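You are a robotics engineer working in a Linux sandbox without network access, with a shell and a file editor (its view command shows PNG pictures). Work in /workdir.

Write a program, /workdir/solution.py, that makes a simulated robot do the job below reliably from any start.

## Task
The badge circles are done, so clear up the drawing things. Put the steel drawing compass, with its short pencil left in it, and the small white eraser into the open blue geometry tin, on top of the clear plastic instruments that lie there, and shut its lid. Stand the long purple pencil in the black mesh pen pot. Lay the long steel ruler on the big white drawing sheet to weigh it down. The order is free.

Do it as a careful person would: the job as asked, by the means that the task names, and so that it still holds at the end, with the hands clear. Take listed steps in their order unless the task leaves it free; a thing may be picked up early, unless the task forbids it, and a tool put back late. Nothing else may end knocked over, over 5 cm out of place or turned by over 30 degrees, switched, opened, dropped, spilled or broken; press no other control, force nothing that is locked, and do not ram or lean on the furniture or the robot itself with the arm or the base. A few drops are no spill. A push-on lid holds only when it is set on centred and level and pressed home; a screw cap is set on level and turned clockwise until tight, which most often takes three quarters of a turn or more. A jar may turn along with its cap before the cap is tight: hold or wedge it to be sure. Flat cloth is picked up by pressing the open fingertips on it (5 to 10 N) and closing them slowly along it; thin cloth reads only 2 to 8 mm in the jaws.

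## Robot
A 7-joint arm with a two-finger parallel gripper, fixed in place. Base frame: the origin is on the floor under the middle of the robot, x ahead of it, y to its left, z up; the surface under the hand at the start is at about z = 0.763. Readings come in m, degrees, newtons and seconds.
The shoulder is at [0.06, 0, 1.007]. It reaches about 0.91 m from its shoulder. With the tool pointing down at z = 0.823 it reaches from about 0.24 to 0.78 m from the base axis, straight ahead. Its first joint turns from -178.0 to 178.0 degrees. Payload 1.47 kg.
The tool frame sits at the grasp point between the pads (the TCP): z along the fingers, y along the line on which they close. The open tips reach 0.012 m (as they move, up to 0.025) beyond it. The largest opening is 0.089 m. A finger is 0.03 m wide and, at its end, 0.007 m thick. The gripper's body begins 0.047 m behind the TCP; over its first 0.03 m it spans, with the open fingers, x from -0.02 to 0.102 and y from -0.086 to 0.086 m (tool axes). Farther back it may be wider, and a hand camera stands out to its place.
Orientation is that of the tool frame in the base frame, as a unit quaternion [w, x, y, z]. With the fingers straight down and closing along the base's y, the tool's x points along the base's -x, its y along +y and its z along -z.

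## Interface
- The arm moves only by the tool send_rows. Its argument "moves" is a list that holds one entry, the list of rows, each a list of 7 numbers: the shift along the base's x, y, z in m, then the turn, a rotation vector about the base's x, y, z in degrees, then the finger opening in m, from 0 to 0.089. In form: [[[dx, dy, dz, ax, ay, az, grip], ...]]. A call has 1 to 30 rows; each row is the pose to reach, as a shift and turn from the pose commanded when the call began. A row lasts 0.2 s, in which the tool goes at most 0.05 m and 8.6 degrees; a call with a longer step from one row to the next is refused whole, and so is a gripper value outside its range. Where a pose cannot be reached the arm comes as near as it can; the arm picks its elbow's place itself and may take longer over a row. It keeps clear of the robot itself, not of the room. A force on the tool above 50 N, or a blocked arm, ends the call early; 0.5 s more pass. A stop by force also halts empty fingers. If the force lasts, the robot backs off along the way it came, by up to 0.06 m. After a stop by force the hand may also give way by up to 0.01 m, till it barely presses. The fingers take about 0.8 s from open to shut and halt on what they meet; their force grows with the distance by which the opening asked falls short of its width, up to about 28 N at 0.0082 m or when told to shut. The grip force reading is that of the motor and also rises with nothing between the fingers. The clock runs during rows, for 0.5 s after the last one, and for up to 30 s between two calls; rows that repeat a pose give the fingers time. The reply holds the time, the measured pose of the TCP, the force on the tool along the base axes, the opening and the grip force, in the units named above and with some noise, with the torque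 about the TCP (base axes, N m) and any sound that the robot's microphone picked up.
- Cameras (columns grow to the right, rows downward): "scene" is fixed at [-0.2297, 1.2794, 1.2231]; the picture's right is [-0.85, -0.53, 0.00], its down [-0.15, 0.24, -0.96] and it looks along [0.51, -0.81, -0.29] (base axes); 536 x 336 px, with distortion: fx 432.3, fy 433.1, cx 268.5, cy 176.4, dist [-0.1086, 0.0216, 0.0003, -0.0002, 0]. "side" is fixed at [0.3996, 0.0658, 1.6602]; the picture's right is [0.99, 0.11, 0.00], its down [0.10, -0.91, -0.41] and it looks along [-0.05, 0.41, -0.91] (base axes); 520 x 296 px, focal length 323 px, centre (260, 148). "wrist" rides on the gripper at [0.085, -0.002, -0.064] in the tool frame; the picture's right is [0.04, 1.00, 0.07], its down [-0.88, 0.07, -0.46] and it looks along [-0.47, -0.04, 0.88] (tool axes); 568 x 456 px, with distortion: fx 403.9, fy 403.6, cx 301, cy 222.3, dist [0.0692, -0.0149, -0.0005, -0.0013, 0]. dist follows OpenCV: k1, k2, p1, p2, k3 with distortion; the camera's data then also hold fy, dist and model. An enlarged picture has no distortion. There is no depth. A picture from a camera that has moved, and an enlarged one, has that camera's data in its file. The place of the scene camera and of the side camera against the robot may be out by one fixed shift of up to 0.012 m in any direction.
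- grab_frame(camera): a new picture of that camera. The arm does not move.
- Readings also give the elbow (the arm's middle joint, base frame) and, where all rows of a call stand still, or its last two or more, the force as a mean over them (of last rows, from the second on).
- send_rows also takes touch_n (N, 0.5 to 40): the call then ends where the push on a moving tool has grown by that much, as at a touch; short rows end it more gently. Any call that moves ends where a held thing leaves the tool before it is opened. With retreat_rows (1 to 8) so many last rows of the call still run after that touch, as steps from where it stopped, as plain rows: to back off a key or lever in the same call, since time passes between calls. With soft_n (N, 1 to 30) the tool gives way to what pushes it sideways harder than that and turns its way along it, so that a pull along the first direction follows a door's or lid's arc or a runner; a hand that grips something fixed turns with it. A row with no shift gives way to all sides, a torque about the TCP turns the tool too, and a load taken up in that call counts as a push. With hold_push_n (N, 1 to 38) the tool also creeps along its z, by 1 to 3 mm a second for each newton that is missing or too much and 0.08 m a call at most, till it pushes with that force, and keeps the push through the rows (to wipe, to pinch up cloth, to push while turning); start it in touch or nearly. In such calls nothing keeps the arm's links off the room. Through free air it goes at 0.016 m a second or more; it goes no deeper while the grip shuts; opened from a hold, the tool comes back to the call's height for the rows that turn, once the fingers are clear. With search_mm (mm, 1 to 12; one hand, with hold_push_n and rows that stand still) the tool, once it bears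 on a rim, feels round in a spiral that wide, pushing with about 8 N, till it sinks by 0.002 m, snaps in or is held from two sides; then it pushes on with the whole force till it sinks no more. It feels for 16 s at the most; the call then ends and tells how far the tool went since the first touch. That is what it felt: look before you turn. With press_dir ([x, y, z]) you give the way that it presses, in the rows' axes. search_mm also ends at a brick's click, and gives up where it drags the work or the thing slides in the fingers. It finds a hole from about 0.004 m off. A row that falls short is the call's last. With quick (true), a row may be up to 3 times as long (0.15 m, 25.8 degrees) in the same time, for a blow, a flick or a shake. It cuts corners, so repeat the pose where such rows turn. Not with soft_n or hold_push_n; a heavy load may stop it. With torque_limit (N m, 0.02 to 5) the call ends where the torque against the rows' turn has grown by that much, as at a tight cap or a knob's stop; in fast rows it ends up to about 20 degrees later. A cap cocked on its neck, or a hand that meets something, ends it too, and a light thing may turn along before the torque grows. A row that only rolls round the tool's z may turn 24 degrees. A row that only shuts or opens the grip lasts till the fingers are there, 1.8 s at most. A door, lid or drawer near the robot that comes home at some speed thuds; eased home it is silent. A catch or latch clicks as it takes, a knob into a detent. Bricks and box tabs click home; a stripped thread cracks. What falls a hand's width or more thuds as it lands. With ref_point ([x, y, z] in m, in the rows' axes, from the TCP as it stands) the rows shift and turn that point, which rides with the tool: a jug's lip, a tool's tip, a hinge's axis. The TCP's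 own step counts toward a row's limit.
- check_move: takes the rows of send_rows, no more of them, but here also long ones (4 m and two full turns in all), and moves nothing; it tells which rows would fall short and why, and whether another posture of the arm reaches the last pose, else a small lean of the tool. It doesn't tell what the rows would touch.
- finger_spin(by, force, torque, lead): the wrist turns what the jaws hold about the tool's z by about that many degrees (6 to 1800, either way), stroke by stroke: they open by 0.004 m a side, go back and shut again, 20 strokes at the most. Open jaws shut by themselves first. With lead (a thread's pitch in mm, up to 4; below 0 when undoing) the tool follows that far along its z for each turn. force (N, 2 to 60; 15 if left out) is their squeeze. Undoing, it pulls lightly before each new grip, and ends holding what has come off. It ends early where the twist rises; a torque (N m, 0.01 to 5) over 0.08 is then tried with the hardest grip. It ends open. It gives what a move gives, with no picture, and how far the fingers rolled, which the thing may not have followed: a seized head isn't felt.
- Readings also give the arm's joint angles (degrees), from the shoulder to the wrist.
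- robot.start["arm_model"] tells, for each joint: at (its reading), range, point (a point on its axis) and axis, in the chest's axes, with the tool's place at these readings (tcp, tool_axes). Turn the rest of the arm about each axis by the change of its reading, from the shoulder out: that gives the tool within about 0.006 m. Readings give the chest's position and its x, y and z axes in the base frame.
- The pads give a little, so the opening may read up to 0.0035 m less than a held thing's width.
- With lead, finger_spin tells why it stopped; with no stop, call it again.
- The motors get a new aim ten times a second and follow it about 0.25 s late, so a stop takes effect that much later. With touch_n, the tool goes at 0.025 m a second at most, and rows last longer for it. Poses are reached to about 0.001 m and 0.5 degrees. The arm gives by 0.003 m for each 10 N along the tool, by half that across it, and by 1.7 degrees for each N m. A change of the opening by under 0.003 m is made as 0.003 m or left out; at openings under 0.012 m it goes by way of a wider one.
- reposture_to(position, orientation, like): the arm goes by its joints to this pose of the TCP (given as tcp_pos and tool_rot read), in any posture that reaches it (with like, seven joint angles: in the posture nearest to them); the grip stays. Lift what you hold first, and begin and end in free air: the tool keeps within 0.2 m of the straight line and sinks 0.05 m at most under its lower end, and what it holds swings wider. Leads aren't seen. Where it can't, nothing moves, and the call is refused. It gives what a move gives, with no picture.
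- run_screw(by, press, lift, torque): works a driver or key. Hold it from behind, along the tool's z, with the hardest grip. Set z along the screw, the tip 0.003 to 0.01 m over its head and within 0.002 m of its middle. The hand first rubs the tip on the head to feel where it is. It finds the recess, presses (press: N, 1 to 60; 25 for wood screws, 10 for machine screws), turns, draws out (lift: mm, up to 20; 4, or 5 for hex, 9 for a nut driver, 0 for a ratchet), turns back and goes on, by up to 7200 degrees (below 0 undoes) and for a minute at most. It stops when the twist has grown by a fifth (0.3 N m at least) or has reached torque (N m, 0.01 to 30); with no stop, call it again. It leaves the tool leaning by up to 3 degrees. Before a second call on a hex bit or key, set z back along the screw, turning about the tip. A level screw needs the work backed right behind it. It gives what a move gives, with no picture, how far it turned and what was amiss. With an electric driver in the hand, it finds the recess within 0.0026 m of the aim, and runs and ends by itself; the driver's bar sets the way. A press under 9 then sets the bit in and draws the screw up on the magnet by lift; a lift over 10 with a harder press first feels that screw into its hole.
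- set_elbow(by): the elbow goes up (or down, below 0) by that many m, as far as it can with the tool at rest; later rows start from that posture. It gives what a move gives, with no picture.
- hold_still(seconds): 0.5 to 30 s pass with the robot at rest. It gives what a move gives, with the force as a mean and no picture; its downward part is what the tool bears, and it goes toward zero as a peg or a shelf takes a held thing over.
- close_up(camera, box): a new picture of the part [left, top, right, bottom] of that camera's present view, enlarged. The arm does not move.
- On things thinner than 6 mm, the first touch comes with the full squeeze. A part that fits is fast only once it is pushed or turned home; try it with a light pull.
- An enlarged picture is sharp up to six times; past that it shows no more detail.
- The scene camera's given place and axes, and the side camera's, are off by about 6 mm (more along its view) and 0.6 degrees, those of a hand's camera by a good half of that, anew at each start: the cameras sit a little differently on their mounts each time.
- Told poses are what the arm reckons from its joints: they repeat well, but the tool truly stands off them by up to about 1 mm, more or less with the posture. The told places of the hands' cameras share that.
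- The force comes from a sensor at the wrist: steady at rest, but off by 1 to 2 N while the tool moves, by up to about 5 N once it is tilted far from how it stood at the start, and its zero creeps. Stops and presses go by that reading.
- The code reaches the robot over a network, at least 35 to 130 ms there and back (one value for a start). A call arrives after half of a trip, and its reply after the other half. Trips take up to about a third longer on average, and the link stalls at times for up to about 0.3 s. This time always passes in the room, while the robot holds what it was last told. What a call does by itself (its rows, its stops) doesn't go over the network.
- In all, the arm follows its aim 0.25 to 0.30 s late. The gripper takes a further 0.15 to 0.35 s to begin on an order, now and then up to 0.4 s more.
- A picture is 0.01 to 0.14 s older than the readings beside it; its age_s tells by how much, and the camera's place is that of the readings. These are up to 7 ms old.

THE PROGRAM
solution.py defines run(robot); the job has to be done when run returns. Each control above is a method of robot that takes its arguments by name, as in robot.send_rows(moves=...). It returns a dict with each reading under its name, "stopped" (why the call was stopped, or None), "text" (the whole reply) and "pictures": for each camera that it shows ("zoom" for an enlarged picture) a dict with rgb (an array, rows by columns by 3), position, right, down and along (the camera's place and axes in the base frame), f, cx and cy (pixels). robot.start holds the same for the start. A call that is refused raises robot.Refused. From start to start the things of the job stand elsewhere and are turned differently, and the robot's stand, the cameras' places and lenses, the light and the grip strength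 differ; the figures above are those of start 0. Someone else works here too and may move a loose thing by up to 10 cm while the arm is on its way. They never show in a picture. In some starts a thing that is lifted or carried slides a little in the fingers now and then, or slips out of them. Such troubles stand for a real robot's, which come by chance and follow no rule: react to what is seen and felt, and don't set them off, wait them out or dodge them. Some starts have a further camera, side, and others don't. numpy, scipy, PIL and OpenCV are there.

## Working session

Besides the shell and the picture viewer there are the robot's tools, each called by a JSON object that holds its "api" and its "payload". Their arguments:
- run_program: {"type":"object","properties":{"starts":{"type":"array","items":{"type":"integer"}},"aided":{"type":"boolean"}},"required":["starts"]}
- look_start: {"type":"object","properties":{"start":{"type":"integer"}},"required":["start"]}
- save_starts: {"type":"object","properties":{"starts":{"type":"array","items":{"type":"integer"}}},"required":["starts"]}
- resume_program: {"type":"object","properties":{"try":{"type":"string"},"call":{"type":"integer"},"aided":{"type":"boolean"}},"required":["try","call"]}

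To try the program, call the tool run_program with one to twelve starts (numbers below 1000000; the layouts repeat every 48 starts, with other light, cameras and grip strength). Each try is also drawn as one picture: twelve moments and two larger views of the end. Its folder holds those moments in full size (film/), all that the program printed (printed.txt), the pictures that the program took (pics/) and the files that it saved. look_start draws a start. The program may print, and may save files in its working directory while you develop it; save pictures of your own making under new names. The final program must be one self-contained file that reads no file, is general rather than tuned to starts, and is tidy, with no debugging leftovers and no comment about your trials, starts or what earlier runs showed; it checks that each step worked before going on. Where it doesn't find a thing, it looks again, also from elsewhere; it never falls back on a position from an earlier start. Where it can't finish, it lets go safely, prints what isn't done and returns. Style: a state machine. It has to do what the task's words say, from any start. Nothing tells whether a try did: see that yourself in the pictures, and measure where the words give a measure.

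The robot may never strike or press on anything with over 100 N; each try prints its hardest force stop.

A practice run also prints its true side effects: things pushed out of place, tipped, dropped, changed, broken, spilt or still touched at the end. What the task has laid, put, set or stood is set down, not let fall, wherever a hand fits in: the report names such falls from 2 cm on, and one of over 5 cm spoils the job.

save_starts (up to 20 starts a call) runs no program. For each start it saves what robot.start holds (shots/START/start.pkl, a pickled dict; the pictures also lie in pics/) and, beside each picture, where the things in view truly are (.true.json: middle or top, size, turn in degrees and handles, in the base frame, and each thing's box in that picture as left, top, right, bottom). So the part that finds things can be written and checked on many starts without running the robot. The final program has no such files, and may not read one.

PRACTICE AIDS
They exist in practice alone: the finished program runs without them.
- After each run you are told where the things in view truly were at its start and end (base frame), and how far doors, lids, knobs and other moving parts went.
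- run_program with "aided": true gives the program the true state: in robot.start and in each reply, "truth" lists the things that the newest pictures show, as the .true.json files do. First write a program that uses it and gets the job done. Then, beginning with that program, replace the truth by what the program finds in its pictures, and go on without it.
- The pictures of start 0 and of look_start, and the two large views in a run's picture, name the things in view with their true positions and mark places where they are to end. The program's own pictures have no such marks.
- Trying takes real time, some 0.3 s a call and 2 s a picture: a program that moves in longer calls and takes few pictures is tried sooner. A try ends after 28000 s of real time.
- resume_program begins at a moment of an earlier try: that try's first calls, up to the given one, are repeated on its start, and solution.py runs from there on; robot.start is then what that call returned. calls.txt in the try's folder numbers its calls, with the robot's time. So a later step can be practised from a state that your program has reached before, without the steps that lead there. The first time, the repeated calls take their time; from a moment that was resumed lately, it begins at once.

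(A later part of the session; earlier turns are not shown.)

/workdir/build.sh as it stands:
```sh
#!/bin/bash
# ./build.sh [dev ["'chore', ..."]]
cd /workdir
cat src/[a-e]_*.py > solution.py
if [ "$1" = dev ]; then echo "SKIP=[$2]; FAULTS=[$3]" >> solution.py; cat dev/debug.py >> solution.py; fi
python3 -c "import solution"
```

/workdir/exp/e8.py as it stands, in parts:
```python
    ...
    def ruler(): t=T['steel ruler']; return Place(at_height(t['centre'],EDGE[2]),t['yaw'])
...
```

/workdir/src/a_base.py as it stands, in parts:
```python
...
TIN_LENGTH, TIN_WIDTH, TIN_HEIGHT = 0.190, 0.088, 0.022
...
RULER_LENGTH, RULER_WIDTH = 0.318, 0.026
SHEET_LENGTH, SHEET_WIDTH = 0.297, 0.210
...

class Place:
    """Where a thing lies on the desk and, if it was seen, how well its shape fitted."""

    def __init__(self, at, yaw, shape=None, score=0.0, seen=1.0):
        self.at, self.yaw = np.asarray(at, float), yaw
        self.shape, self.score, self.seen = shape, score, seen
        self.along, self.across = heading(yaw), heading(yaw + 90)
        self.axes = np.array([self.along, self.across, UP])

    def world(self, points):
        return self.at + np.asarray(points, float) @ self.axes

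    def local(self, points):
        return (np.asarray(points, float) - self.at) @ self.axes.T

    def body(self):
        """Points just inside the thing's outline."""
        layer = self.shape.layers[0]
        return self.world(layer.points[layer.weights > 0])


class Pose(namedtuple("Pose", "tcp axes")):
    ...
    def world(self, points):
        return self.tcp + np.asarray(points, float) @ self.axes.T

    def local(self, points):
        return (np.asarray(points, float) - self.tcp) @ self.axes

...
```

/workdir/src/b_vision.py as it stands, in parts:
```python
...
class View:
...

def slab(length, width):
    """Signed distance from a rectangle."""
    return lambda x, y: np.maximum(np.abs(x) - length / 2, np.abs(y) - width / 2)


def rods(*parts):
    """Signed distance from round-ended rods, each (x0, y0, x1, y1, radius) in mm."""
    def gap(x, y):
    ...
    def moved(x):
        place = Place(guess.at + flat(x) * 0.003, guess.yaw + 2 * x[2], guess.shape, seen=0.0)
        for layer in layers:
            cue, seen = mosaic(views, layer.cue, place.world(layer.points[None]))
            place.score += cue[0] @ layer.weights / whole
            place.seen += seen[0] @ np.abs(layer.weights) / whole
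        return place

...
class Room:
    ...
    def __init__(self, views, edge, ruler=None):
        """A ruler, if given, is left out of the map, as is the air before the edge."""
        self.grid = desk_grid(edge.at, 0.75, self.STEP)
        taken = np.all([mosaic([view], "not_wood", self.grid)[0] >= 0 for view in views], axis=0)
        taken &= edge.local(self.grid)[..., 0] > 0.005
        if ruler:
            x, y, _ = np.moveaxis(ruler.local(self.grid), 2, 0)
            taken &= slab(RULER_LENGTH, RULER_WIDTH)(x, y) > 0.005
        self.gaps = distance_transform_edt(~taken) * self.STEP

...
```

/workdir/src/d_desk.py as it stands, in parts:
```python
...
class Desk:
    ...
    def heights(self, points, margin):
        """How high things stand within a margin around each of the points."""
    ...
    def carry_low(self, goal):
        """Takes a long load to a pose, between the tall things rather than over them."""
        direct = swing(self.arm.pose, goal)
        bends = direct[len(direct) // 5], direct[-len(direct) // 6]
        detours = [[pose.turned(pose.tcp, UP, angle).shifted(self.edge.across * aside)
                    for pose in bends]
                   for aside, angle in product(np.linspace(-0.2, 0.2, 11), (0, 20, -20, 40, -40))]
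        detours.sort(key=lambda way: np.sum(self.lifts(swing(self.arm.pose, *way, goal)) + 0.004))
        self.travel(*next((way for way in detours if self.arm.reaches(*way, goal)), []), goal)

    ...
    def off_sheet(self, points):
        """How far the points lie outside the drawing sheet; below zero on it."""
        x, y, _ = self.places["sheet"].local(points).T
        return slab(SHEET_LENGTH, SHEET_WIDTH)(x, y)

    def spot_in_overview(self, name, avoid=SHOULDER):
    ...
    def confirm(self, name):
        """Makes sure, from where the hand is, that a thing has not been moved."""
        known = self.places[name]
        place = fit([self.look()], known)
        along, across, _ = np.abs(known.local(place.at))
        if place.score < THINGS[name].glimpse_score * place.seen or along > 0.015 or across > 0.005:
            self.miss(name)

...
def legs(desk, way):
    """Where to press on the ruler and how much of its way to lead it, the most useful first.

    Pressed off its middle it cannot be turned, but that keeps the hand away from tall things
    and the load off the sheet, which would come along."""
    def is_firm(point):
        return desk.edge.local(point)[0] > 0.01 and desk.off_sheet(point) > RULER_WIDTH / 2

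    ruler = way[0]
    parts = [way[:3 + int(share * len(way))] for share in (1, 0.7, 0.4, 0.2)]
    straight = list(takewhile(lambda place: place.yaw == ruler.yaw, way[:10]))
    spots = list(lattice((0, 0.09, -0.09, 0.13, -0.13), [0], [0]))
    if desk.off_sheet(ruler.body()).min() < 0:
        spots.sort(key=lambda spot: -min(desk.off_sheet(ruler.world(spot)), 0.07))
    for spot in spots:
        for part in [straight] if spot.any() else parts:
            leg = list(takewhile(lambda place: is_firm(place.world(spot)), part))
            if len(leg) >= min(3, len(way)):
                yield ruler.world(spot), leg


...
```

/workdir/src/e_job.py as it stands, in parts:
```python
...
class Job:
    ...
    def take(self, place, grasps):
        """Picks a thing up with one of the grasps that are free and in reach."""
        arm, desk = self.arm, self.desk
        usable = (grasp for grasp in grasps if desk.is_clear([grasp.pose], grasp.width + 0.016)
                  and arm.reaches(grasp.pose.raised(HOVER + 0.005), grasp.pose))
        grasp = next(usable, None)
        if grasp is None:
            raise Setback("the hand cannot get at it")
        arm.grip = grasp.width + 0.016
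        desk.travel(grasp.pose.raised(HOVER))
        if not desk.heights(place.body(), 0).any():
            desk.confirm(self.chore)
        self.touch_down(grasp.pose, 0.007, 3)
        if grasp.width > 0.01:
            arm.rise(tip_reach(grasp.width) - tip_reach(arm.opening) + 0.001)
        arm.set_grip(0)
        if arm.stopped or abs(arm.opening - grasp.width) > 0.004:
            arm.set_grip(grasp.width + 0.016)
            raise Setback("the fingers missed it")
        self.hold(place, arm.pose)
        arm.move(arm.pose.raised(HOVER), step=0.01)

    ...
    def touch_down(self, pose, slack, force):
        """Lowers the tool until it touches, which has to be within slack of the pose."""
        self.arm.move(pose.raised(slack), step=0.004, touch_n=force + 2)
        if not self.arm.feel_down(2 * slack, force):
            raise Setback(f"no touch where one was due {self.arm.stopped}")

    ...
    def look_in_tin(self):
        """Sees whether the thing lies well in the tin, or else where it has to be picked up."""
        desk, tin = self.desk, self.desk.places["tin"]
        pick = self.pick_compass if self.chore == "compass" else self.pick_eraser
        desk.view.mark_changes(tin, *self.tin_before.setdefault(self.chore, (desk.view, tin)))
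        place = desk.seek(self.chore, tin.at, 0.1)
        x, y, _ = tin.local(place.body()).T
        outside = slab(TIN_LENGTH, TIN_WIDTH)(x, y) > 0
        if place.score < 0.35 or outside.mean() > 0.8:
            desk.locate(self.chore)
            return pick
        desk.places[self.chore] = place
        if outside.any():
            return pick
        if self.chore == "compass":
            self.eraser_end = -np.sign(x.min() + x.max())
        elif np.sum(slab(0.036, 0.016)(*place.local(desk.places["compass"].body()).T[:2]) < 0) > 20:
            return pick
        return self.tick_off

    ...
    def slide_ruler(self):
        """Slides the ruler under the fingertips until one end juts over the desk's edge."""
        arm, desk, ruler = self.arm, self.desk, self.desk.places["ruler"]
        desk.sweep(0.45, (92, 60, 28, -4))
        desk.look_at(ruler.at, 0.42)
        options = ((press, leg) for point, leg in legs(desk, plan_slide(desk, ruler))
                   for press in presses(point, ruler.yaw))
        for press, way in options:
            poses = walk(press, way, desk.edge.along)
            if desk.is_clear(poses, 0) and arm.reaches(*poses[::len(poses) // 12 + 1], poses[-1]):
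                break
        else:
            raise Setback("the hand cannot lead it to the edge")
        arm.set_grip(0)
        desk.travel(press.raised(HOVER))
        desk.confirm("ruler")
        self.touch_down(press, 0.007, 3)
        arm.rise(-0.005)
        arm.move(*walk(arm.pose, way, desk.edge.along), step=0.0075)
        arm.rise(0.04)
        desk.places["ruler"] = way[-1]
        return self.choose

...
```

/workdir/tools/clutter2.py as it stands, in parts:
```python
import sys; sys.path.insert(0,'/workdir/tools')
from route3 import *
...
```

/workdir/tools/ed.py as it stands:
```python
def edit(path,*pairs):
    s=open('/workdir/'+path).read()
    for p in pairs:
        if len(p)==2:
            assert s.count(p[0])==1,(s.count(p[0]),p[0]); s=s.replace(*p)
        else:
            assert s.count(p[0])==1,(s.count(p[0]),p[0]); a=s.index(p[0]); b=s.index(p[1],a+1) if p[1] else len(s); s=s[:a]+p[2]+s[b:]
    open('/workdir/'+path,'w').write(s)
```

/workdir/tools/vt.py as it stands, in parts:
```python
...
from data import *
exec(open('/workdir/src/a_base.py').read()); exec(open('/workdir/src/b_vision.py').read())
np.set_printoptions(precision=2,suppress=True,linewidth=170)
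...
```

View /workdir/tmp/m.png

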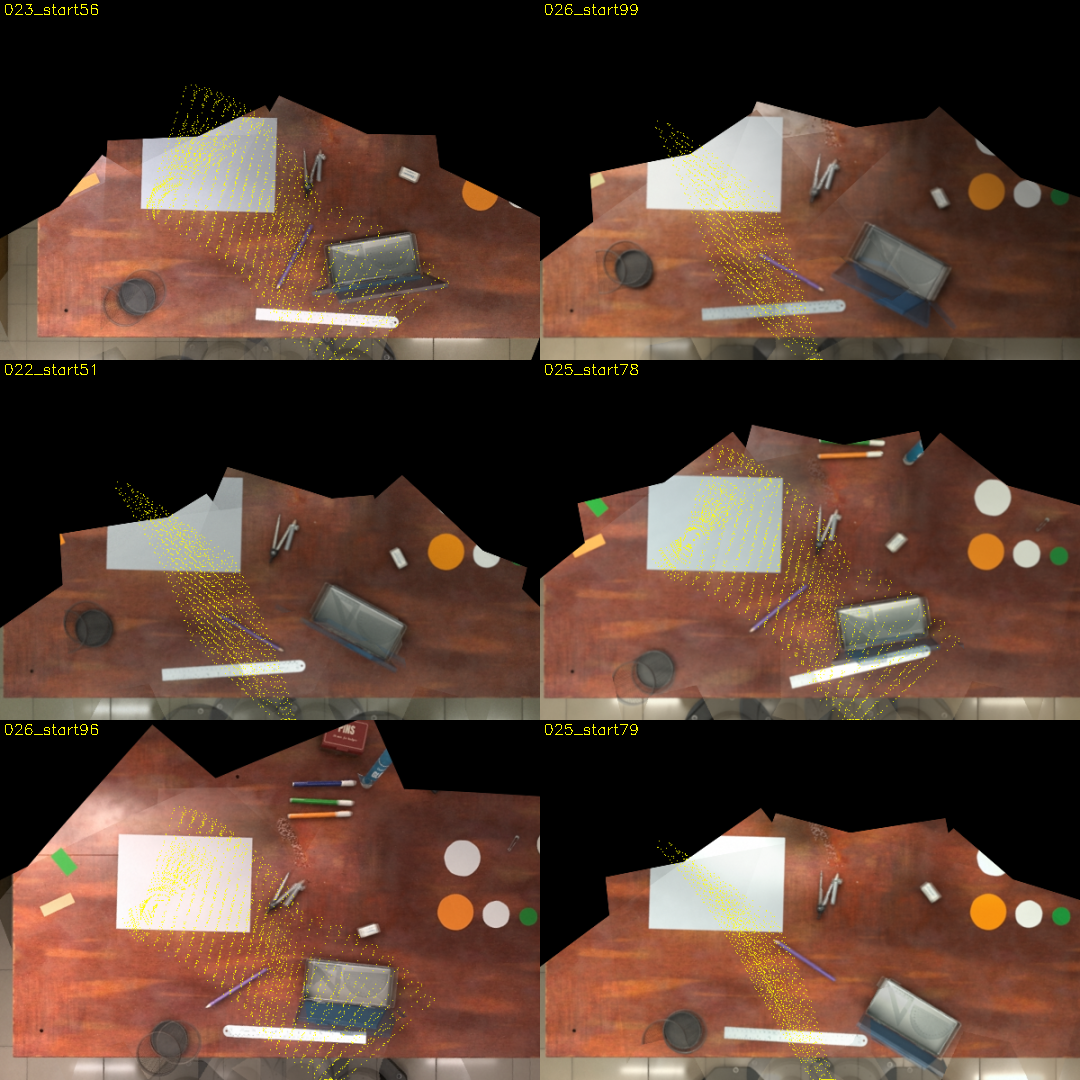

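```bash
cd /workdir && cat > /tmp/e.py <<'E'
import sys; sys.path.insert(0,'/workdir/tools')
from ed import edit
edit('src/b_vision.py',
('''def slab(length, width):
    """Signed distance from a rectangle."""
    return lambda x, y: np.maximum(np.abs(x) - length / 2, np.abs(y) - width / 2)


''',''),
('''            x, y, _ = np.moveaxis(ruler.local(self.grid), 2, 0)
            taken &= slab(RULER_LENGTH, RULER_WIDTH)(x, y) > 0.005
''','''            taken &= ruler.outside(self.grid, RULER_LENGTH, RULER_WIDTH) > 0.005
'''))
edit('src/a_base.py',
('class Place:\n','''def slab(length, width):
    """Signed distance from a rectangle."""
    return lambda x, y: np.maximum(np.abs(x) - length / 2, np.abs(y) - width / 2)


class Place:
'''),
('    def body(self):\n','''    def outside(self, points, length, width):
        """How far the points lie outside a rectangle at this place; below zero within it."""
        return slab(length, width)(*np.moveaxis(self.local(points), -1, 0)[:2])

    def body(self):
'''))
edit('src/d_desk.py',
('''        """How far the points lie outside the drawing sheet; below zero on it."""
        x, y, _ = self.places["sheet"].local(points).T
        return slab(SHEET_LENGTH, SHEET_WIDTH)(x, y)
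''','''        return self.places["sheet"].outside(points, SHEET_LENGTH, SHEET_WIDTH)

    def off_tin(self, points):
        return self.places["tin"].outside(points, TIN_LENGTH, TIN_WIDTH)
'''),
('np.linspace(-0.2, 0.2, 11)','np.linspace(-0.16, 0.16, 9)'),
('''        """Makes sure, from where the hand is, that a thing has not been moved."""
        known = self.places[name]
''','''        """Makes sure, from where the hand is, that a thing on the desk has not been moved."""
        known = self.places[name]
        if name != "tin" and self.off_tin(known.body()).min() < 0:
            return
'''),
('''    and the load off the sheet, which would come along."""
    def is_firm(point):
        return desk.edge.local(point)[0] > 0.01 and desk.off_sheet(point) > RULER_WIDTH / 2
''','''    and the load off the sheet or the tin, which would come along."""
    def clearance(points):
        return min(desk.off_sheet(points).min(), desk.off_tin(points).min() / 3, 0.07)

    def is_firm(point):
        return desk.edge.local(point)[0] > 0.01 and desk.off_sheet(point) > RULER_WIDTH / 2
'''),
('''    if desk.off_sheet(ruler.body()).min() < 0:
        spots.sort(key=lambda spot: -min(desk.off_sheet(ruler.world(spot)), 0.07))
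''','''    if clearance(ruler.body()) < 0:
        spots.sort(key=lambda spot: -clearance(ruler.world(spot)))
'''))
edit('src/e_job.py',
('''        if not desk.heights(place.body(), 0).any():
            desk.confirm(self.chore)
''','''        desk.confirm(self.chore)
'''),
('''        x, y, _ = tin.local(place.body()).T
        outside = slab(TIN_LENGTH, TIN_WIDTH)(x, y) > 0
''','''        outside = desk.off_tin(place.body()) > 0
'''),
('''            self.eraser_end = -np.sign(x.min() + x.max())
        elif np.sum(slab(0.036, 0.016)(*place.local(desk.places["compass"].body()).T[:2]) < 0) > 20:
''','''            lengthwise = tin.local(place.body())[:, 0]
            self.eraser_end = -np.sign(lengthwise.min() + lengthwise.max())
        elif np.sum(place.outside(desk.places["compass"].body(), 0.036, 0.016) < 0) > 20:
'''),
('self.touch_down(press, 0.007, 3)','self.touch_down(press, 0.012, 3)'))
E
python3 /tmp/e.py && ./build.sh dev "" "'drop ruler'"
```

```text
(no output)
```

{"api": "run_program", "payload": {"starts": [168,169,170,171,172,173,174,175,176,177,178,179], "aided": true}}

```text
start 168: the program ran to its end; ended at 623 s after 366 calls; force stops 0; side effects: none; picture: runs/036_start168/film.png
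truly, at the start (base frame, m): drawing compass middle [0.51, 0.492, 0.774], turned -28.0 degrees; geometry tin inside top [0.468, 0.174, 0.771], turned 81.0 degrees; eraser middle [0.603, 0.293, 0.775], turned 0.0 degrees; geometry tin lid middle [0.416, 0.182, 0.839], turned to 96.7 degrees (shut 0.0, open 115.0); long pencil middle [0.343, 0.341, 0.773], turned -28.0 degrees; pen pot top [-0.014, 0.648, 0.773], turned 50.0 degrees; steel ruler middle [0.078, 0.485, 0.769], turned -35.0 degrees; drawing sheet middle [0.342, 0.687, 0.769], its own corners [[0.162, 0.714, 0.769], [0.377, 0.509, 0.769], [0.522, 0.66, 0.769], [0.307, 0.865, 0.769]], 100% lying open; protractor middle [0.462, 0.136, 0.772], turned 83.0 degrees; geometry tin middle [0.468, 0.174, 0.78], turned 81.0 degrees; set square middle [0.476, 0.226, 0.772], turned 81.0 degrees
truly, at the end (base frame, m): geometry tin inside top [0.468, 0.174, 0.771], turned 81.0 degrees; eraser middle [0.479, 0.236, 0.778], turned -9.0 degrees; geometry tin lid middle [0.471, 0.174, 0.792], turned to -0.0 degrees (shut 0.0, open 115.0); long pencil middle [-0.026, 0.65, 0.84], turned -12.0 degrees; pen pot top [-0.014, 0.648, 0.773], turned 50.0 degrees; steel ruler middle [0.354, 0.691, 0.77], turned -71.0 degrees; drawing sheet middle [0.342, 0.687, 0.769], its own corners [[0.162, 0.714, 0.769], [0.377, 0.508, 0.769], [0.522, 0.66, 0.769], [0.307, 0.865, 0.769]], 100% lying open; pen pot middle [-0.014, 0.648, 0.818], turned 50.0 degrees
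truly, parts that move: geometry tin lid turns from 0 (shut) to 115 (open) degrees: 96.7 at the start, -0 to 111.2 on the way, -0 at the end; compass head turns from 0 (shut) to 48 (open) degrees: 11.8 at the start, 11.8 to 11.8 on the way, 11.8 at the end; compass needle leg turns from 6 (shut) to 90 (open) degrees: 23.6 at the start, 23.6 to 23.6 on the way, 23.6 at the end; compass clamp nut turns from 0 (shut) to 180 (open) degrees: 0 at the start, 0 to 0 on the way, 0 at the end
[228 lay_ruler] ruler: the arm was stopped: the held thing left the tool

start 169: the program ran to its end; ended at 582 s after 353 calls; force stops 0; side effects: white sheet was pushed out of place; picture: runs/036_start169/film.png
truly, at the start (base frame, m): drawing compass middle [0.591, 0.425, 0.769], turned -30.0 degrees; geometry tin inside top [0.519, 0.257, 0.766], turned 119.0 degrees; eraser middle [0.771, 0.265, 0.77], turned 97.0 degrees; geometry tin lid middle [0.463, 0.226, 0.83], turned to 111.1 degrees (shut 0.0, open 115.0); long pencil middle [0.381, 0.342, 0.767], turned 58.0 degrees; pen pot top [0.19, 0.526, 0.768], turned 91.0 degrees; steel ruler middle [0.232, 0.362, 0.764], turned 129.0 degrees; drawing sheet middle [0.445, 0.632, 0.764], its own corners [[0.268, 0.675, 0.764], [0.464, 0.451, 0.764], [0.622, 0.59, 0.764], [0.426, 0.813, 0.764]], 100% lying open; pen pot middle [0.19, 0.526, 0.813], turned 91.0 degrees
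truly, at the end (base frame, m): drawing compass middle [0.535, 0.248, 0.772], turned 48.0 degrees; geometry tin inside top [0.52, 0.259, 0.766], turned 119.0 degrees; eraser middle [0.491, 0.316, 0.773], turned -151.0 degrees; geometry tin lid middle [0.523, 0.26, 0.786], turned to -0.0 degrees (shut 0.0, open 115.0); long pencil middle [0.178, 0.531, 0.835], turned -32.0 degrees; pen pot top [0.19, 0.526, 0.768], turned 91.0 degrees; steel ruler middle [0.262, 0.779, 0.765], turned 93.0 degrees; drawing sheet middle [0.248, 0.78, 0.765], its own corners [[0.421, 0.836, 0.77], [0.242, 0.599, 0.764], [0.077, 0.724, 0.771], [0.253, 0.962, 0.764]], 100% lying open; pen pot middle [0.19, 0.526, 0.813], turned 91.0 degrees; paper offcut middle [0.169, 0.831, 0.764], its own corners [[0.13, 0.827, 0.764], [0.204, 0.811, 0.764], [0.209, 0.835, 0.764], [0.135, 0.851, 0.764]], 100% lying open; paper offcut middle [0.277, 0.879, 0.764], its own corners [[0.261, 0.908, 0.764], [0.262, 0.85, 0.764], [0.293, 0.85, 0.764], [0.292, 0.908, 0.764]], 100% lying open
truly, parts that move: geometry tin lid turns from 0 (shut) to 115 (open) degrees: 111.1 at the start, -0 to 111.1 on the way, -0 at the end; compass head turns from 0 (shut) to 48 (open) degrees: 11.8 at the start, 11.8 to 11.8 on the way, 11.8 at the end; compass needle leg turns from 6 (shut) to 90 (open) degrees: 23.6 at the start, 23.6 to 23.6 on the way, 23.6 at the end; compass clamp nut turns from 0 (shut) to 180 (open) degrees: 0 at the start, 0 to 0 on the way, 0 at the end; glue stick knob turns from 0 (shut) to 180 (open) degrees: -0 at the start, -0 to -0 on the way, -0 at the end
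[193 lay_ruler] ruler: the arm was stopped: the held thing left the tool
[292 lay_ruler] ruler: the sheet is no longer where it was

start 170: the program ran to its end; ended at 888 s after 567 calls; force stops 0; side effects: white sheet was pushed out of place; picture: runs/036_start170/film.png
truly, at the start (base frame, m): drawing compass middle [0.597, 0.418, 0.767], turned -27.0 degrees; geometry tin inside top [0.479, 0.158, 0.763], turned 143.0 degrees; eraser middle [0.745, 0.261, 0.767], turned 95.0 degrees; geometry tin lid middle [0.446, 0.115, 0.83], turned to 100.0 degrees (shut 0.0, open 115.0); long pencil middle [0.365, 0.339, 0.765], turned 11.0 degrees; pen pot top [0.129, 0.577, 0.765], turned -49.0 degrees; steel ruler middle [0.158, 0.373, 0.762], turned 139.0 degrees; drawing sheet middle [0.439, 0.617, 0.761], its own corners [[0.261, 0.656, 0.761], [0.461, 0.436, 0.761], [0.616, 0.578, 0.761], [0.416, 0.797, 0.761]], 100% lying open; set square middle [0.437, 0.191, 0.764], turned 143.0 degrees; geometry tin middle [0.479, 0.158, 0.772], turned 143.0 degrees; protractor middle [0.51, 0.135, 0.764], turned 145.0 degrees; compass head middle [0.561, 0.4, 0.767], turned to 11.8 degrees (shut 0.0, open 48.0); compass needle leg middle [0.582, 0.434, 0.765], turned to 23.6 degrees (shut 6.0, open 90.0); short pencil middle [0.614, 0.423, 0.767], turned 48.0 degrees; compass clamp nut middle [0.631, 0.43, 0.767], turned to 0.0 degrees (shut 0.0, open 180.0)
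truly, at the end (base frame, m): drawing compass middle [0.464, 0.161, 0.77], turned -106.0 degrees; geometry tin inside top [0.478, 0.153, 0.763], turned 146.0 degrees; eraser middle [0.532, 0.12, 0.771], turned 56.0 degrees; geometry tin lid middle [0.48, 0.155, 0.784], turned to -0.0 degrees (shut 0.0, open 115.0); long pencil middle [0.117, 0.581, 0.832], turned -23.0 degrees; pen pot top [0.129, 0.577, 0.765], turned -49.0 degrees; steel ruler middle [0.358, 0.553, 0.762], turned 157.0 degrees; drawing sheet middle [0.343, 0.545, 0.761], its own corners [[0.166, 0.589, 0.765], [0.36, 0.364, 0.761], [0.519, 0.501, 0.761], [0.325, 0.726, 0.761]], 100% lying open; pen pot middle [0.129, 0.577, 0.81], turned -49.0 degrees
truly, parts that move: geometry tin lid turns from 0 (shut) to 115 (open) degrees: 100 at the start, -0 to 110.3 on the way, -0 at the end; compass head turns from 0 (shut) to 48 (open) degrees: 11.8 at the start, 11.8 to 11.8 on the way, 11.8 at the end; compass needle leg turns from 6 (shut) to 90 (open) degrees: 23.6 at the start, 23.6 to 23.6 on the way, 23.6 at the end; compass clamp nut turns from 0 (shut) to 180 (open) degrees: 0 at the start, 0 to 0 on the way, 0 at the end; glue stick knob turns from 0 (shut) to 180 (open) degrees: -0 at the start, -0 to -0 on the way, -0 at the end; silver safety pin point turns from 0 (shut) to 28 (open) degrees: 0 at the start, 0 to 0 on the way, 0 at the end; stapler arm turns from 0 (shut) to 6 (open) degrees: -0 at the start, -0 to -0 on the way, -0 at the end
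[181 slide_ruler] ruler: the ruler is no longer where it was
[258 lay_ruler] ruler: the hand cannot reach the sheet
[266 look_at_sheet] ruler: a pose is out of reach
[383 lay_ruler] ruler: the arm was stopped: the held thing left the tool
[537 lay_ruler] ruler: the sheet is no longer where it was

start 171: the program ran to its end; ended at 2548 s after 1634 calls; force stops 0; side effects: none; picture: runs/036_start171/film.png
truly, at the start (base frame, m): drawing compass middle [0.658, 0.013, 0.771], turned -90.0 degrees; geometry tin inside top [0.466, -0.191, 0.767], turned 59.0 degrees; eraser middle [0.617, -0.243, 0.771], turned 143.0 degrees; geometry tin lid middle [0.427, -0.168, 0.835], turned to 88.5 degrees (shut 0.0, open 115.0); long pencil middle [0.48, 0.038, 0.769], turned 137.0 degrees; pen pot top [0.455, 0.22, 0.769], turned -132.0 degrees; steel ruler middle [0.351, 0.044, 0.766], turned -82.0 degrees; drawing sheet middle [0.664, 0.267, 0.765], its own corners [[0.548, 0.407, 0.765], [0.572, 0.111, 0.765], [0.781, 0.128, 0.765], [0.757, 0.424, 0.765]], 100% lying open; protractor middle [0.446, -0.225, 0.768], turned 61.0 degrees; geometry tin middle [0.466, -0.191, 0.776], turned 59.0 degrees; set square middle [0.493, -0.146, 0.768], turned 59.0 degrees; large paper disc middle [0.666, -0.339, 0.765], its own corners [[0.635, -0.314, 0.765], [0.641, -0.37, 0.765], [0.697, -0.364, 0.765], [0.691, -0.308, 0.765]], 100% lying open; right table drawer middle [0.551, -0.377, 0.67], slid to 0.0 (shut 0.0, open 0.3); medium paper disc middle [0.671, -0.429, 0.765], its own corners [[0.642, -0.42, 0.765], [0.661, -0.458, 0.765], [0.699, -0.439, 0.765], [0.68, -0.401, 0.765]], 100% lying open; short pencil middle [0.671, 0.0, 0.771], turned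 -14.0 degrees; compass head middle [0.626, 0.037, 0.771], turned to 11.8 degrees (shut 0.0, open 48.0)
truly, at the end (base frame, m): drawing compass middle [0.464, -0.21, 0.774], turned -12.0 degrees; geometry tin inside top [0.466, -0.191, 0.767], turned 59.0 degrees; eraser middle [0.617, -0.243, 0.771], turned 143.0 degrees; geometry tin lid middle [0.411, -0.159, 0.832], turned to 110.8 degrees (shut 0.0, open 115.0); long pencil middle [0.45, 0.234, 0.839], turned 103.0 degrees; pen pot top [0.455, 0.22, 0.769], turned -132.0 degrees; steel ruler middle [0.676, 0.259, 0.766], turned -110.0 degrees; drawing sheet middle [0.666, 0.264, 0.765], its own corners [[0.547, 0.402, 0.765], [0.575, 0.107, 0.765], [0.784, 0.126, 0.765], [0.757, 0.422, 0.765]], 100% lying open; pen pot middle [0.455, 0.22, 0.814], turned -132.0 degrees
truly, parts that move: geometry tin lid turns from 0 (shut) to 115 (open) degrees: 88.5 at the start, 88.5 to 110.8 on the way, 110.8 at the end; right table drawer slides from 0 (shut) to 300 (open) mm: 0 at the start, 0 to 0 on the way, 0 at the end; compass head turns from 0 (shut) to 48 (open) degrees: 11.8 at the start, 11.8 to 11.8 on the way, 11.8 at the end; compass needle leg turns from 6 (shut) to 90 (open) degrees: 23.6 at the start, 23.6 to 23.6 on the way, 23.6 at the end; compass clamp nut turns from 0 (shut) to 180 (open) degrees: 0 at the start, 0 to 0 on the way, 0 at the end; left table drawer slides from 0 (shut) to 300 (open) mm: 0 at the start, 0 to 0 on the way, 0 at the end; glue stick knob turns from 0 (shut) to 180 (open) degrees: -0 at the start, -0 to -0 on the way, -0 at the end
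[148 look_in_tin] eraser: the eraser is not to be seen
[226 look_in_tin] eraser: the eraser is not to be seen
[305 look_in_tin] eraser: the eraser is not to be seen
[383 look_in_tin] eraser: the eraser is not to be seen
[462 look_in_tin] eraser: the eraser is not to be seen
[541 look_in_tin] eraser: the eraser is not to be seen
[619 look_in_tin] eraser: the eraser is not to be seen
[698 look_in_tin] eraser: the eraser is not to be seen
[776 look_in_tin] eraser: the eraser is not to be seen
[854 look_in_tin] eraser: the eraser is not to be seen
[933 look_in_tin] eraser: the eraser is not to be seen
[1011 look_in_tin] eraser: the eraser is not to be seen
[1089 look_in_tin] eraser: the eraser is not to be seen
[1168 look_in_tin] eraser: the eraser is not to be seen
[1246 look_in_tin] eraser: the eraser is not to be seen
[1324 look_in_tin] eraser: the eraser is not to be seen
[1424 lay_ruler] ruler: the arm was stopped: the held thing left the tool
[1634 withdraw] Not done: the eraser is not in the tin.
[1634 withdraw] Not done: the tin's lid is not shut.

start 172: the program ran to its end; ended at 576 s after 379 calls; force stops 0; side effects: none; picture: runs/036_start172/film.png
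truly, at the start (base frame, m): drawing compass middle [0.449, 0.536, 0.763], turned -42.0 degrees; geometry tin inside top [0.391, 0.318, 0.759], turned 128.0 degrees; eraser middle [0.496, 0.377, 0.763], turned 165.0 degrees; geometry tin lid middle [0.347, 0.285, 0.827], turned to 100.0 degrees (shut 0.0, open 115.0); long pencil middle [0.275, 0.437, 0.761], turned 43.0 degrees; pen pot top [0.089, 0.61, 0.761], turned 61.0 degrees; steel ruler middle [0.128, 0.373, 0.758], turned -37.0 degrees; drawing sheet middle [0.267, 0.694, 0.758], its own corners [[0.086, 0.707, 0.758], [0.315, 0.519, 0.758], [0.448, 0.681, 0.758], [0.219, 0.869, 0.758]], 100% lying open; pen pot middle [0.089, 0.61, 0.806], turned 61.0 degrees; set square middle [0.358, 0.36, 0.76], turned 128.0 degrees; geometry tin middle [0.391, 0.318, 0.768], turned 128.0 degrees
truly, at the end (base frame, m): drawing compass middle [0.408, 0.312, 0.766], turned 56.0 degrees; geometry tin inside top [0.391, 0.319, 0.759], turned 128.0 degrees; eraser middle [0.354, 0.37, 0.766], turned -142.0 degrees; geometry tin lid middle [0.394, 0.321, 0.78], turned to -0.0 degrees (shut 0.0, open 115.0); long pencil middle [0.079, 0.618, 0.829], turned -26.0 degrees; pen pot top [0.089, 0.61, 0.761], turned 61.0 degrees; steel ruler middle [0.282, 0.697, 0.758], turned -65.0 degrees; drawing sheet middle [0.268, 0.694, 0.758], its own corners [[0.087, 0.706, 0.758], [0.317, 0.518, 0.758], [0.45, 0.681, 0.758], [0.22, 0.869, 0.758]], 100% lying open; pen pot middle [0.089, 0.61, 0.806], turned 61.0 degrees; set square middle [0.359, 0.361, 0.76], turned 127.0 degrees
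truly, parts that move: geometry tin lid turns from 0 (shut) to 115 (open) degrees: 100 at the start, -0 to 110.5 on the way, -0 at the end; compass head turns from 0 (shut) to 48 (open) degrees: 11.8 at the start, 11.8 to 11.8 on the way, 11.8 at the end; compass needle leg turns from 6 (shut) to 90 (open) degrees: 23.6 at the start, 23.6 to 23.6 on the way, 23.6 at the end; left table drawer slides from 0 (shut) to 300 (open) mm: 0 at the start, 0 to 0 on the way, 0 at the end; compass clamp nut turns from 0 (shut) to 180 (open) degrees: 0 at the start, 0 to 0 on the way, 0 at the end
[185 slide_ruler] ruler: the ruler is no longer where it was
[267 lay_ruler] ruler: the arm was stopped: the held thing left the tool

start 173: the program ran to its end; ended at 491 s after 285 calls; force stops 0; side effects: steel ruler was let fall 5 cm into its place; picture: runs/036_start173/film.png
truly, at the start (base frame, m): drawing compass middle [0.528, 0.419, 0.757], turned -54.0 degrees; geometry tin inside top [0.537, 0.142, 0.753], turned 121.0 degrees; eraser middle [0.641, 0.176, 0.757], turned -103.0 degrees; geometry tin lid middle [0.494, 0.116, 0.821], turned to 93.5 degrees (shut 0.0, open 115.0); long pencil middle [0.355, 0.36, 0.755], turned 78.0 degrees; pen pot top [0.113, 0.642, 0.755], turned 56.0 degrees; steel ruler middle [0.151, 0.348, 0.752], turned 134.0 degrees; drawing sheet middle [0.391, 0.611, 0.752], its own corners [[0.215, 0.659, 0.752], [0.404, 0.43, 0.752], [0.566, 0.564, 0.752], [0.377, 0.793, 0.752]], 100% lying open; compass head middle [0.488, 0.419, 0.757], turned to 11.8 degrees (shut 0.0, open 48.0); compass needle leg middle [0.522, 0.439, 0.755], turned to 23.6 degrees (shut 6.0, open 90.0); short pencil middle [0.546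, 0.416, 0.757], turned 22.0 degrees; pen pot middle [0.113, 0.642, 0.8], turned 56.0 degrees; compass clamp nut middle [0.564, 0.414, 0.757], turned to 0.0 degrees (shut 0.0, open 180.0); set square middle [0.509, 0.187, 0.754], turned 121.0 degrees; geometry tin middle [0.537, 0.142, 0.762], turned 121.0 degrees
truly, at the end (base frame, m): drawing compass middle [0.527, 0.156, 0.76], turned -131.0 degrees; geometry tin inside top [0.537, 0.142, 0.753], turned 121.0 degrees; eraser middle [0.572, 0.089, 0.761], turned -148.0 degrees; geometry tin lid middle [0.539, 0.143, 0.774], turned to -0.0 degrees (shut 0.0, open 115.0); long pencil middle [0.103, 0.65, 0.823], turned -28.0 degrees; pen pot top [0.113, 0.642, 0.755], turned 56.0 degrees; steel ruler middle [0.378, 0.557, 0.752], turned 75.0 degrees; drawing sheet middle [0.391, 0.611, 0.752], its own corners [[0.215, 0.66, 0.752], [0.404, 0.43, 0.752], [0.566, 0.563, 0.752], [0.378, 0.793, 0.752]], 100% lying open; pen pot middle [0.113, 0.642, 0.8], turned 56.0 degrees
truly, parts that move: geometry tin lid turns from 0 (shut) to 115 (open) degrees: 93.5 at the start, -0 to 109.7 on the way, -0 at the end; compass head turns from 0 (shut) to 48 (open) degrees: 11.8 at the start, 11.8 to 11.8 on the way, 11.8 at the end; compass needle leg turns from 6 (shut) to 90 (open) degrees: 23.6 at the start, 23.6 to 23.6 on the way, 23.6 at the end; compass clamp nut turns from 0 (shut) to 180 (open) degrees: 0 at the start, 0 to 0 on the way, 0 at the end
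[179 slide_ruler] ruler: the ruler is no longer where it was
[279 lay_ruler] ruler: the arm was stopped: the held thing left the tool

start 174: the program ran to its end; ended at 398 s after 207 calls; force stops 0; side effects: none; picture: runs/036_start174/film.png
truly, at the start (base frame, m): drawing compass middle [0.515, 0.512, 0.763], turned -38.0 degrees; geometry tin inside top [0.466, 0.281, 0.759], turned 147.0 degrees; eraser middle [0.608, 0.39, 0.763], turned -176.0 degrees; geometry tin lid middle [0.436, 0.235, 0.826], turned to 100.0 degrees (shut 0.0, open 115.0); long pencil middle [0.314, 0.458, 0.761], turned 177.0 degrees; pen pot top [0.025, 0.541, 0.761], turned -41.0 degrees; steel ruler middle [0.366, 0.241, 0.758], turned -29.0 degrees; drawing sheet middle [0.338, 0.693, 0.757], its own corners [[0.158, 0.719, 0.757], [0.373, 0.514, 0.757], [0.518, 0.667, 0.757], [0.302, 0.871, 0.757]], 100% lying open; geometry tin middle [0.466, 0.281, 0.768], turned 147.0 degrees; protractor middle [0.499, 0.26, 0.76], turned 149.0 degrees; set square middle [0.422, 0.31, 0.76], turned 147.0 degrees
truly, at the end (base frame, m): drawing compass middle [0.452, 0.288, 0.766], turned -104.0 degrees; geometry tin inside top [0.466, 0.281, 0.759], turned 147.0 degrees; eraser middle [0.521, 0.249, 0.767], turned -122.0 degrees; geometry tin lid middle [0.468, 0.284, 0.78], turned to -0.0 degrees (shut 0.0, open 115.0); long pencil middle [0.011, 0.544, 0.831], turned 166.0 degrees; pen pot top [0.025, 0.541, 0.761], turned -41.0 degrees; steel ruler middle [0.324, 0.658, 0.758], turned 32.0 degrees; drawing sheet middle [0.338, 0.693, 0.757], its own corners [[0.158, 0.719, 0.757], [0.373, 0.515, 0.757], [0.518, 0.667, 0.757], [0.302, 0.871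, 0.757]], 100% lying open; pen pot middle [0.025, 0.541, 0.806], turned -41.0 degrees
truly, parts that move: geometry tin lid turns from 0 (shut) to 115 (open) degrees: 100 at the start, -0 to 110.8 on the way, -0 at the end; compass head turns from 0 (shut) to 48 (open) degrees: 11.8 at the start, 11.8 to 11.8 on the way, 11.8 at the end; compass needle leg turns from 6 (shut) to 90 (open) degrees: 23.6 at the start, 23.6 to 23.6 on the way, 23.6 at the end; compass clamp nut turns from 0 (shut) to 180 (open) degrees: 0 at the start, 0 to 0 on the way, 0 at the end; glue stick knob turns from 0 (shut) to 180 (open) degrees: -0 at the start, -0 to -0 on the way, -0 at the end
[201 lay_ruler] ruler: the arm was stopped: the held thing left the tool

start 175: the program ran to its end; ended at 695 s after 438 calls; force stops 0; side effects: none; picture: runs/036_start175/film.png
truly, at the start (base frame, m): drawing compass middle [0.524, 0.53, 0.773], turned -37.0 degrees; geometry tin inside top [0.483, 0.206, 0.77], turned 107.0 degrees; eraser middle [0.693, 0.386, 0.774], turned -94.0 degrees; geometry tin lid middle [0.435, 0.191, 0.838], turned to 94.9 degrees (shut 0.0, open 115.0); long pencil middle [0.385, 0.459, 0.771], turned 105.0 degrees; pen pot top [0.082, 0.52, 0.772], turned 127.0 degrees; steel ruler middle [0.259, 0.343, 0.768], turned -45.0 degrees; drawing sheet middle [0.353, 0.716, 0.768], its own corners [[0.173, 0.74, 0.768], [0.39, 0.538, 0.768], [0.533, 0.691, 0.768], [0.315, 0.893, 0.768]], 100% lying open; set square middle [0.468, 0.257, 0.771], turned 107.0 degrees; geometry tin middle [0.483, 0.206, 0.779], turned 107.0 degrees; pen pot middle [0.082, 0.52, 0.817], turned 127.0 degrees; protractor middle [0.495, 0.169,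 0.771], turned 109.0 degrees; compass head middle [0.486, 0.518, 0.773], turned to 11.8 degrees (shut 0.0, open 48.0); compass needle leg middle [0.512, 0.548, 0.771], turned to 23.6 degrees (shut 6.0, open 90.0); short pencil middle [0.542, 0.532, 0.773], turned 39.0 degrees; compass clamp nut middle [0.56, 0.536, 0.774], turned to 0.0 degrees (shut 0.0, open 180.0)
truly, at the end (base frame, m): drawing compass middle [0.497, 0.192, 0.777], turned 35.0 degrees; geometry tin inside top [0.483, 0.206, 0.77], turned 107.0 degrees; eraser middle [0.467, 0.266, 0.777], turned -161.0 degrees; geometry tin lid middle [0.486, 0.207, 0.791], turned to -0.0 degrees (shut 0.0, open 115.0); long pencil middle [0.068, 0.522, 0.839], turned -21.0 degrees; pen pot top [0.079, 0.519, 0.772], turned 127.0 degrees; steel ruler middle [0.362, 0.715, 0.769], turned -69.0 degrees; drawing sheet middle [0.351, 0.714, 0.768], its own corners [[0.171, 0.738, 0.768], [0.389, 0.537, 0.768], [0.532, 0.691, 0.768], [0.313, 0.892, 0.768]], 100% lying open; pen pot middle [0.079, 0.519, 0.817], turned 127.0 degrees
truly, parts that move: geometry tin lid turns from 0 (shut) to 115 (open) degrees: 94.9 at the start, -0 to 110.3 on the way, -0 at the end; compass head turns from 0 (shut) to 48 (open) degrees: 11.8 at the start, 11.8 to 11.8 on the way, 11.8 at the end; compass needle leg turns from 6 (shut) to 90 (open) degrees: 23.6 at the start, 23.6 to 23.6 on the way, 23.6 at the end; compass clamp nut turns from 0 (shut) to 180 (open) degrees: 0 at the start, 0 to 0 on the way, 0 at the end; glue stick knob turns from 0 (shut) to 180 (open) degrees: -0 at the start, -0 to -0 on the way, -0 at the end; left table drawer slides from 0 (shut) to 300 (open) mm: 0 at the start, 0 to 0 on the way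, 0 at the end
[212 lay_ruler] ruler: the arm was stopped: the held thing left the tool

start 176: the program ran to its end; ended at 362 s after 199 calls; force stops 0; side effects: steel ruler was let fall 5 cm into its place; picture: runs/036_start176/film.png
truly, at the start (base frame, m): drawing compass middle [0.579, 0.464, 0.764], turned -55.0 degrees; geometry tin inside top [0.544, 0.26, 0.761], turned 127.0 degrees; eraser middle [0.727, 0.248, 0.765], turned -81.0 degrees; geometry tin lid middle [0.501, 0.227, 0.828], turned to 100.0 degrees (shut 0.0, open 115.0); long pencil middle [0.303, 0.444, 0.762], turned 63.0 degrees; pen pot top [0.208, 0.571, 0.763], turned 56.0 degrees; steel ruler middle [0.414, 0.324, 0.759], turned 63.0 degrees; drawing sheet middle [0.419, 0.658, 0.759], its own corners [[0.24, 0.685, 0.759], [0.454, 0.479, 0.759], [0.599, 0.631, 0.759], [0.385, 0.836, 0.759]], 100% lying open; pen pot middle [0.208, 0.571, 0.808], turned 56.0 degrees; set square middle [0.512, 0.303, 0.761], turned 127.0 degrees; compass head middle [0.539, 0.465, 0.764], turned to 11.8 degrees (shut 0.0, open 48.0); geometry tin middle [0.544, 0.26, 0.77], turned 127.0 degrees; protractor middle [0.568, 0.229, 0.761], turned 129.0 degrees; compass needle leg middle [0.573, 0.485, 0.762], turned to 23.6 degrees (shut 6.0, open 90.0); short pencil middle [0.597, 0.461, 0.764], turned 20.0 degrees
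truly, at the end (base frame, m): drawing compass middle [0.533, 0.274, 0.767], turned -125.0 degrees; geometry tin inside top [0.546, 0.261, 0.761], turned 127.0 degrees; eraser middle [0.585, 0.212, 0.768], turned -143.0 degrees; geometry tin lid middle [0.548, 0.263, 0.781], turned to -0.0 degrees (shut 0.0, open 115.0); long pencil middle [0.198, 0.578, 0.829], turned -35.0 degrees; pen pot top [0.208, 0.571, 0.763], turned 56.0 degrees; steel ruler middle [0.379, 0.605, 0.759], turned 98.0 degrees; drawing sheet middle [0.42, 0.658, 0.759], its own corners [[0.24, 0.685, 0.759], [0.455, 0.479, 0.759], [0.6, 0.631, 0.759], [0.385, 0.836, 0.759]], 100% lying open; pen pot middle [0.208, 0.571, 0.808], turned 56.0 degrees
truly, parts that move: geometry tin lid turns from 0 (shut) to 115 (open) degrees: 100 at the start, -0 to 110.1 on the way, -0 at the end; compass head turns from 0 (shut) to 48 (open) degrees: 11.8 at the start, 11.8 to 11.8 on the way, 11.8 at the end; compass needle leg turns from 6 (shut) to 90 (open) degrees: 23.6 at the start, 23.6 to 23.6 on the way, 23.6 at the end; compass clamp nut turns from 0 (shut) to 180 (open) degrees: 0 at the start, 0 to 0 on the way, 0 at the end; left table drawer slides from 0 (shut) to 300 (open) mm: 0 at the start, 0 to 0 on the way, 0 at the end
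[193 lay_ruler] ruler: the arm was stopped: the held thing left the tool

start 177: the program ran to its end; ended at 601 s after 407 calls; force stops 0; side effects: none; picture: runs/036_start177/film.png
truly, at the start (base frame, m): drawing compass middle [0.495, 0.477, 0.774], turned -47.0 degrees; geometry tin inside top [0.479, 0.155, 0.771], turned 170.0 degrees; eraser middle [0.7, 0.332, 0.775], turned 11.0 degrees; geometry tin lid middle [0.468, 0.093, 0.836], turned to 109.8 degrees (shut 0.0, open 115.0); long pencil middle [0.331, 0.369, 0.773], turned -73.0 degrees; pen pot top [0.146, 0.579, 0.773], turned 52.0 degrees; steel ruler middle [0.198, 0.303, 0.769], turned -45.0 degrees; drawing sheet middle [0.315, 0.655, 0.769], its own corners [[0.135, 0.677, 0.769], [0.354, 0.477, 0.769], [0.496, 0.633, 0.769], [0.276, 0.832, 0.769]], 100% lying open; set square middle [0.427, 0.165, 0.772], turned 170.0 degrees; geometry tin middle [0.479, 0.155, 0.78], turned 170.0 degrees; compass head middle [0.455, 0.473, 0.775], turned to 11.8 degrees (shut 0.0, open 48.0); protractor middle [0.518, 0.148, 0.772], turned 172.0 degrees; short pencil middle [0.513, 0.476, 0.775], turned 29.0 degrees; compass needle leg middle [0.486, 0.497, 0.773], turned to 23.6 degrees (shut 6.0, open 90.0); compass clamp nut middle [0.531, 0.477, 0.775], turned to 0.0 degrees (shut 0.0, open 180.0); pen pot middle [0.146, 0.579, 0.818], turned 52.0 degrees
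truly, at the end (base frame, m): drawing compass middle [0.464, 0.157, 0.778], turned -83.0 degrees; geometry tin inside top [0.48, 0.155, 0.771], turned 170.0 degrees; eraser middle [0.543, 0.145, 0.778], turned 79.0 degrees; geometry tin lid middle [0.48, 0.158, 0.792], turned to -0.0 degrees (shut 0.0, open 115.0); long pencil middle [0.134, 0.589, 0.843], turned 150.0 degrees; pen pot top [0.146, 0.579, 0.773], turned 52.0 degrees; steel ruler middle [0.328, 0.658, 0.77], turned -69.0 degrees; drawing sheet middle [0.315, 0.655, 0.769], its own corners [[0.135, 0.678, 0.769], [0.354, 0.477, 0.769], [0.495, 0.632, 0.769], [0.276, 0.833, 0.769]], 100% lying open; pen pot middle [0.146, 0.579, 0.818], turned 52.0 degrees
truly, parts that move: geometry tin lid turns from 0 (shut) to 115 (open) degrees: 109.8 at the start, -0 to 109.8 on the way, -0 at the end; compass head turns from 0 (shut) to 48 (open) degrees: 11.8 at the start, 11.8 to 11.8 on the way, 11.8 at the end; compass needle leg turns from 6 (shut) to 90 (open) degrees: 23.6 at the start, 23.6 to 23.6 on the way, 23.6 at the end; compass clamp nut turns from 0 (shut) to 180 (open) degrees: 0 at the start, 0 to 0 on the way, 0 at the end; glue stick knob turns from 0 (shut) to 180 (open) degrees: -0 at the start, -0 to -0 on the way, -0 at the end
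[207 lay_ruler] ruler: the arm was stopped: the held thing left the tool
[210 look_at_sheet] ruler: a pose is out of reach

start 178: the program ran to its end; ended at 591 s after 352 calls; force stops 0; side effects: none; picture: runs/036_start178/film.png
truly, at the start (base frame, m): drawing compass middle [0.611, 0.429, 0.758], turned -52.0 degrees; geometry tin inside top [0.507, 0.151, 0.754], turned 131.0 degrees; eraser middle [0.778, 0.255, 0.759], turned 144.0 degrees; geometry tin lid middle [0.465, 0.115, 0.822], turned to 100.0 degrees (shut 0.0, open 115.0); long pencil middle [0.448, 0.326, 0.756], turned -165.0 degrees; pen pot top [0.19, 0.459, 0.757], turned 92.0 degrees; steel ruler middle [0.314, 0.274, 0.753], turned -48.0 degrees; drawing sheet middle [0.482, 0.618, 0.753], its own corners [[0.308, 0.67, 0.753], [0.491, 0.436, 0.753], [0.656, 0.566, 0.753], [0.473, 0.799, 0.753]], 100% lying open; set square middle [0.472, 0.191, 0.755], turned 131.0 degrees; geometry tin middle [0.507, 0.151, 0.764], turned 131.0 degrees; protractor middle [0.532, 0.121, 0.755], turned 133.0 degrees; compass head middle [0.572, 0.428, 0.758], turned to 11.8 degrees (shut 0.0, open 48.0); short pencil middle [0.629, 0.426, 0.758], turned 23.0 degrees; compass needle leg middle [0.605, 0.449, 0.756], turned to 23.6 degrees (shut 6.0, open 90.0); compass clamp nut middle [0.648, 0.424, 0.758], turned to 0.0 degrees (shut 0.0, open 180.0); pen pot middle [0.19, 0.459, 0.802], turned 92.0 degrees
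truly, at the end (base frame, m): drawing compass middle [0.499, 0.166, 0.761], turned -124.0 degrees; geometry tin inside top [0.512, 0.154, 0.754], turned 128.0 degrees; eraser middle [0.552, 0.105, 0.762], turned 39.0 degrees; geometry tin lid middle [0.514, 0.155, 0.775], turned to -0.0 degrees (shut 0.0, open 115.0); long pencil middle [0.176, 0.465, 0.826], turned 145.0 degrees; pen pot top [0.19, 0.459, 0.757], turned 92.0 degrees; steel ruler middle [0.497, 0.616, 0.753], turned -78.0 degrees; drawing sheet middle [0.482, 0.615, 0.753], its own corners [[0.307, 0.666, 0.753], [0.491, 0.433, 0.753], [0.656, 0.563, 0.753], [0.472, 0.796, 0.753]], 100% lying open; pen pot middle [0.19, 0.459, 0.802], turned 92.0 degrees
truly, parts that move: geometry tin lid turns from 0 (shut) to 115 (open) degrees: 100 at the start, -0 to 110.6 on the way, -0 at the end; compass head turns from 0 (shut) to 48 (open) degrees: 11.8 at the start, 11.8 to 11.8 on the way, 11.8 at the end; compass needle leg turns from 6 (shut) to 90 (open) degrees: 23.6 at the start, 23.6 to 23.6 on the way, 23.6 at the end; compass clamp nut turns from 0 (shut) to 180 (open) degrees: 0 at the start, 0 to 0 on the way, 0 at the end; glue stick knob turns from 0 (shut) to 180 (open) degrees: -0 at the start, -0 to -0 on the way, -0 at the end
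[106 shut_lid] lid: the tin is no longer where it was
[220 lay_ruler] ruler: the arm was stopped: the held thing left the tool

start 179: the program ran to its end; ended at 639 s after 389 calls; force stops 0; side effects: none; picture: runs/036_start179/film.png
truly, at the start (base frame, m): drawing compass middle [0.524, 0.461, 0.756], turned -48.0 degrees; geometry tin inside top [0.518, 0.247, 0.752], turned 158.0 degrees; eraser middle [0.623, 0.366, 0.756], turned 37.0 degrees; geometry tin lid middle [0.498, 0.196, 0.82], turned to 100.0 degrees (shut 0.0, open 115.0); long pencil middle [0.336, 0.36, 0.754], turned 59.0 degrees; pen pot top [0.272, 0.497, 0.754], turned -85.0 degrees; steel ruler middle [0.266, 0.268, 0.751], turned -39.0 degrees; drawing sheet middle [0.352, 0.645, 0.751], its own corners [[0.17, 0.66, 0.751], [0.398, 0.469, 0.751], [0.533, 0.63, 0.751], [0.306, 0.821, 0.751]], 100% lying open; pen pot middle [0.272, 0.497, 0.799], turned -85.0 degrees
truly, at the end (base frame, m): drawing compass middle [0.502, 0.252, 0.759], turned -93.0 degrees; geometry tin inside top [0.519, 0.247, 0.752], turned 158.0 degrees; eraser middle [0.578, 0.227, 0.76], turned 69.0 degrees; geometry tin lid middle [0.52, 0.25, 0.773], turned to -0.0 degrees (shut 0.0, open 115.0); long pencil middle [0.265, 0.507, 0.822], turned -46.0 degrees; pen pot top [0.272, 0.497, 0.754], turned -85.0 degrees; steel ruler middle [0.371, 0.65, 0.751], turned -68.0 degrees; drawing sheet middle [0.374, 0.649, 0.751], its own corners [[0.192, 0.651, 0.751], [0.432, 0.477, 0.751], [0.555, 0.647, 0.751], [0.315, 0.821, 0.751]], 100% lying open; pen pot middle [0.272, 0.497, 0.799], turned -85.0 degrees
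truly, parts that move: geometry tin lid turns from 0 (shut) to 115 (open) degrees: 100 at the start, -0 to 110.5 on the way, -0 at the end; left table drawer slides from 0 (shut) to 300 (open) mm: 0 at the start, 0 to 0 on the way, 0 at the end; compass head turns from 0 (shut) to 48 (open) degrees: 11.8 at the start, 11.8 to 11.8 on the way, 11.8 at the end; compass needle leg turns from 6 (shut) to 90 (open) degrees: 23.6 at the start, 23.6 to 23.6 on the way, 23.6 at the end; compass clamp nut turns from 0 (shut) to 180 (open) degrees: 0 at the start, 0 to 0 on the way, 0 at the end; glue stick knob turns from 0 (shut) to 180 (open) degrees: -0 at the start, -0 to -0 on the way, -0 at the end
[250 lay_ruler] ruler: the arm was stopped: the held thing left the tool
```

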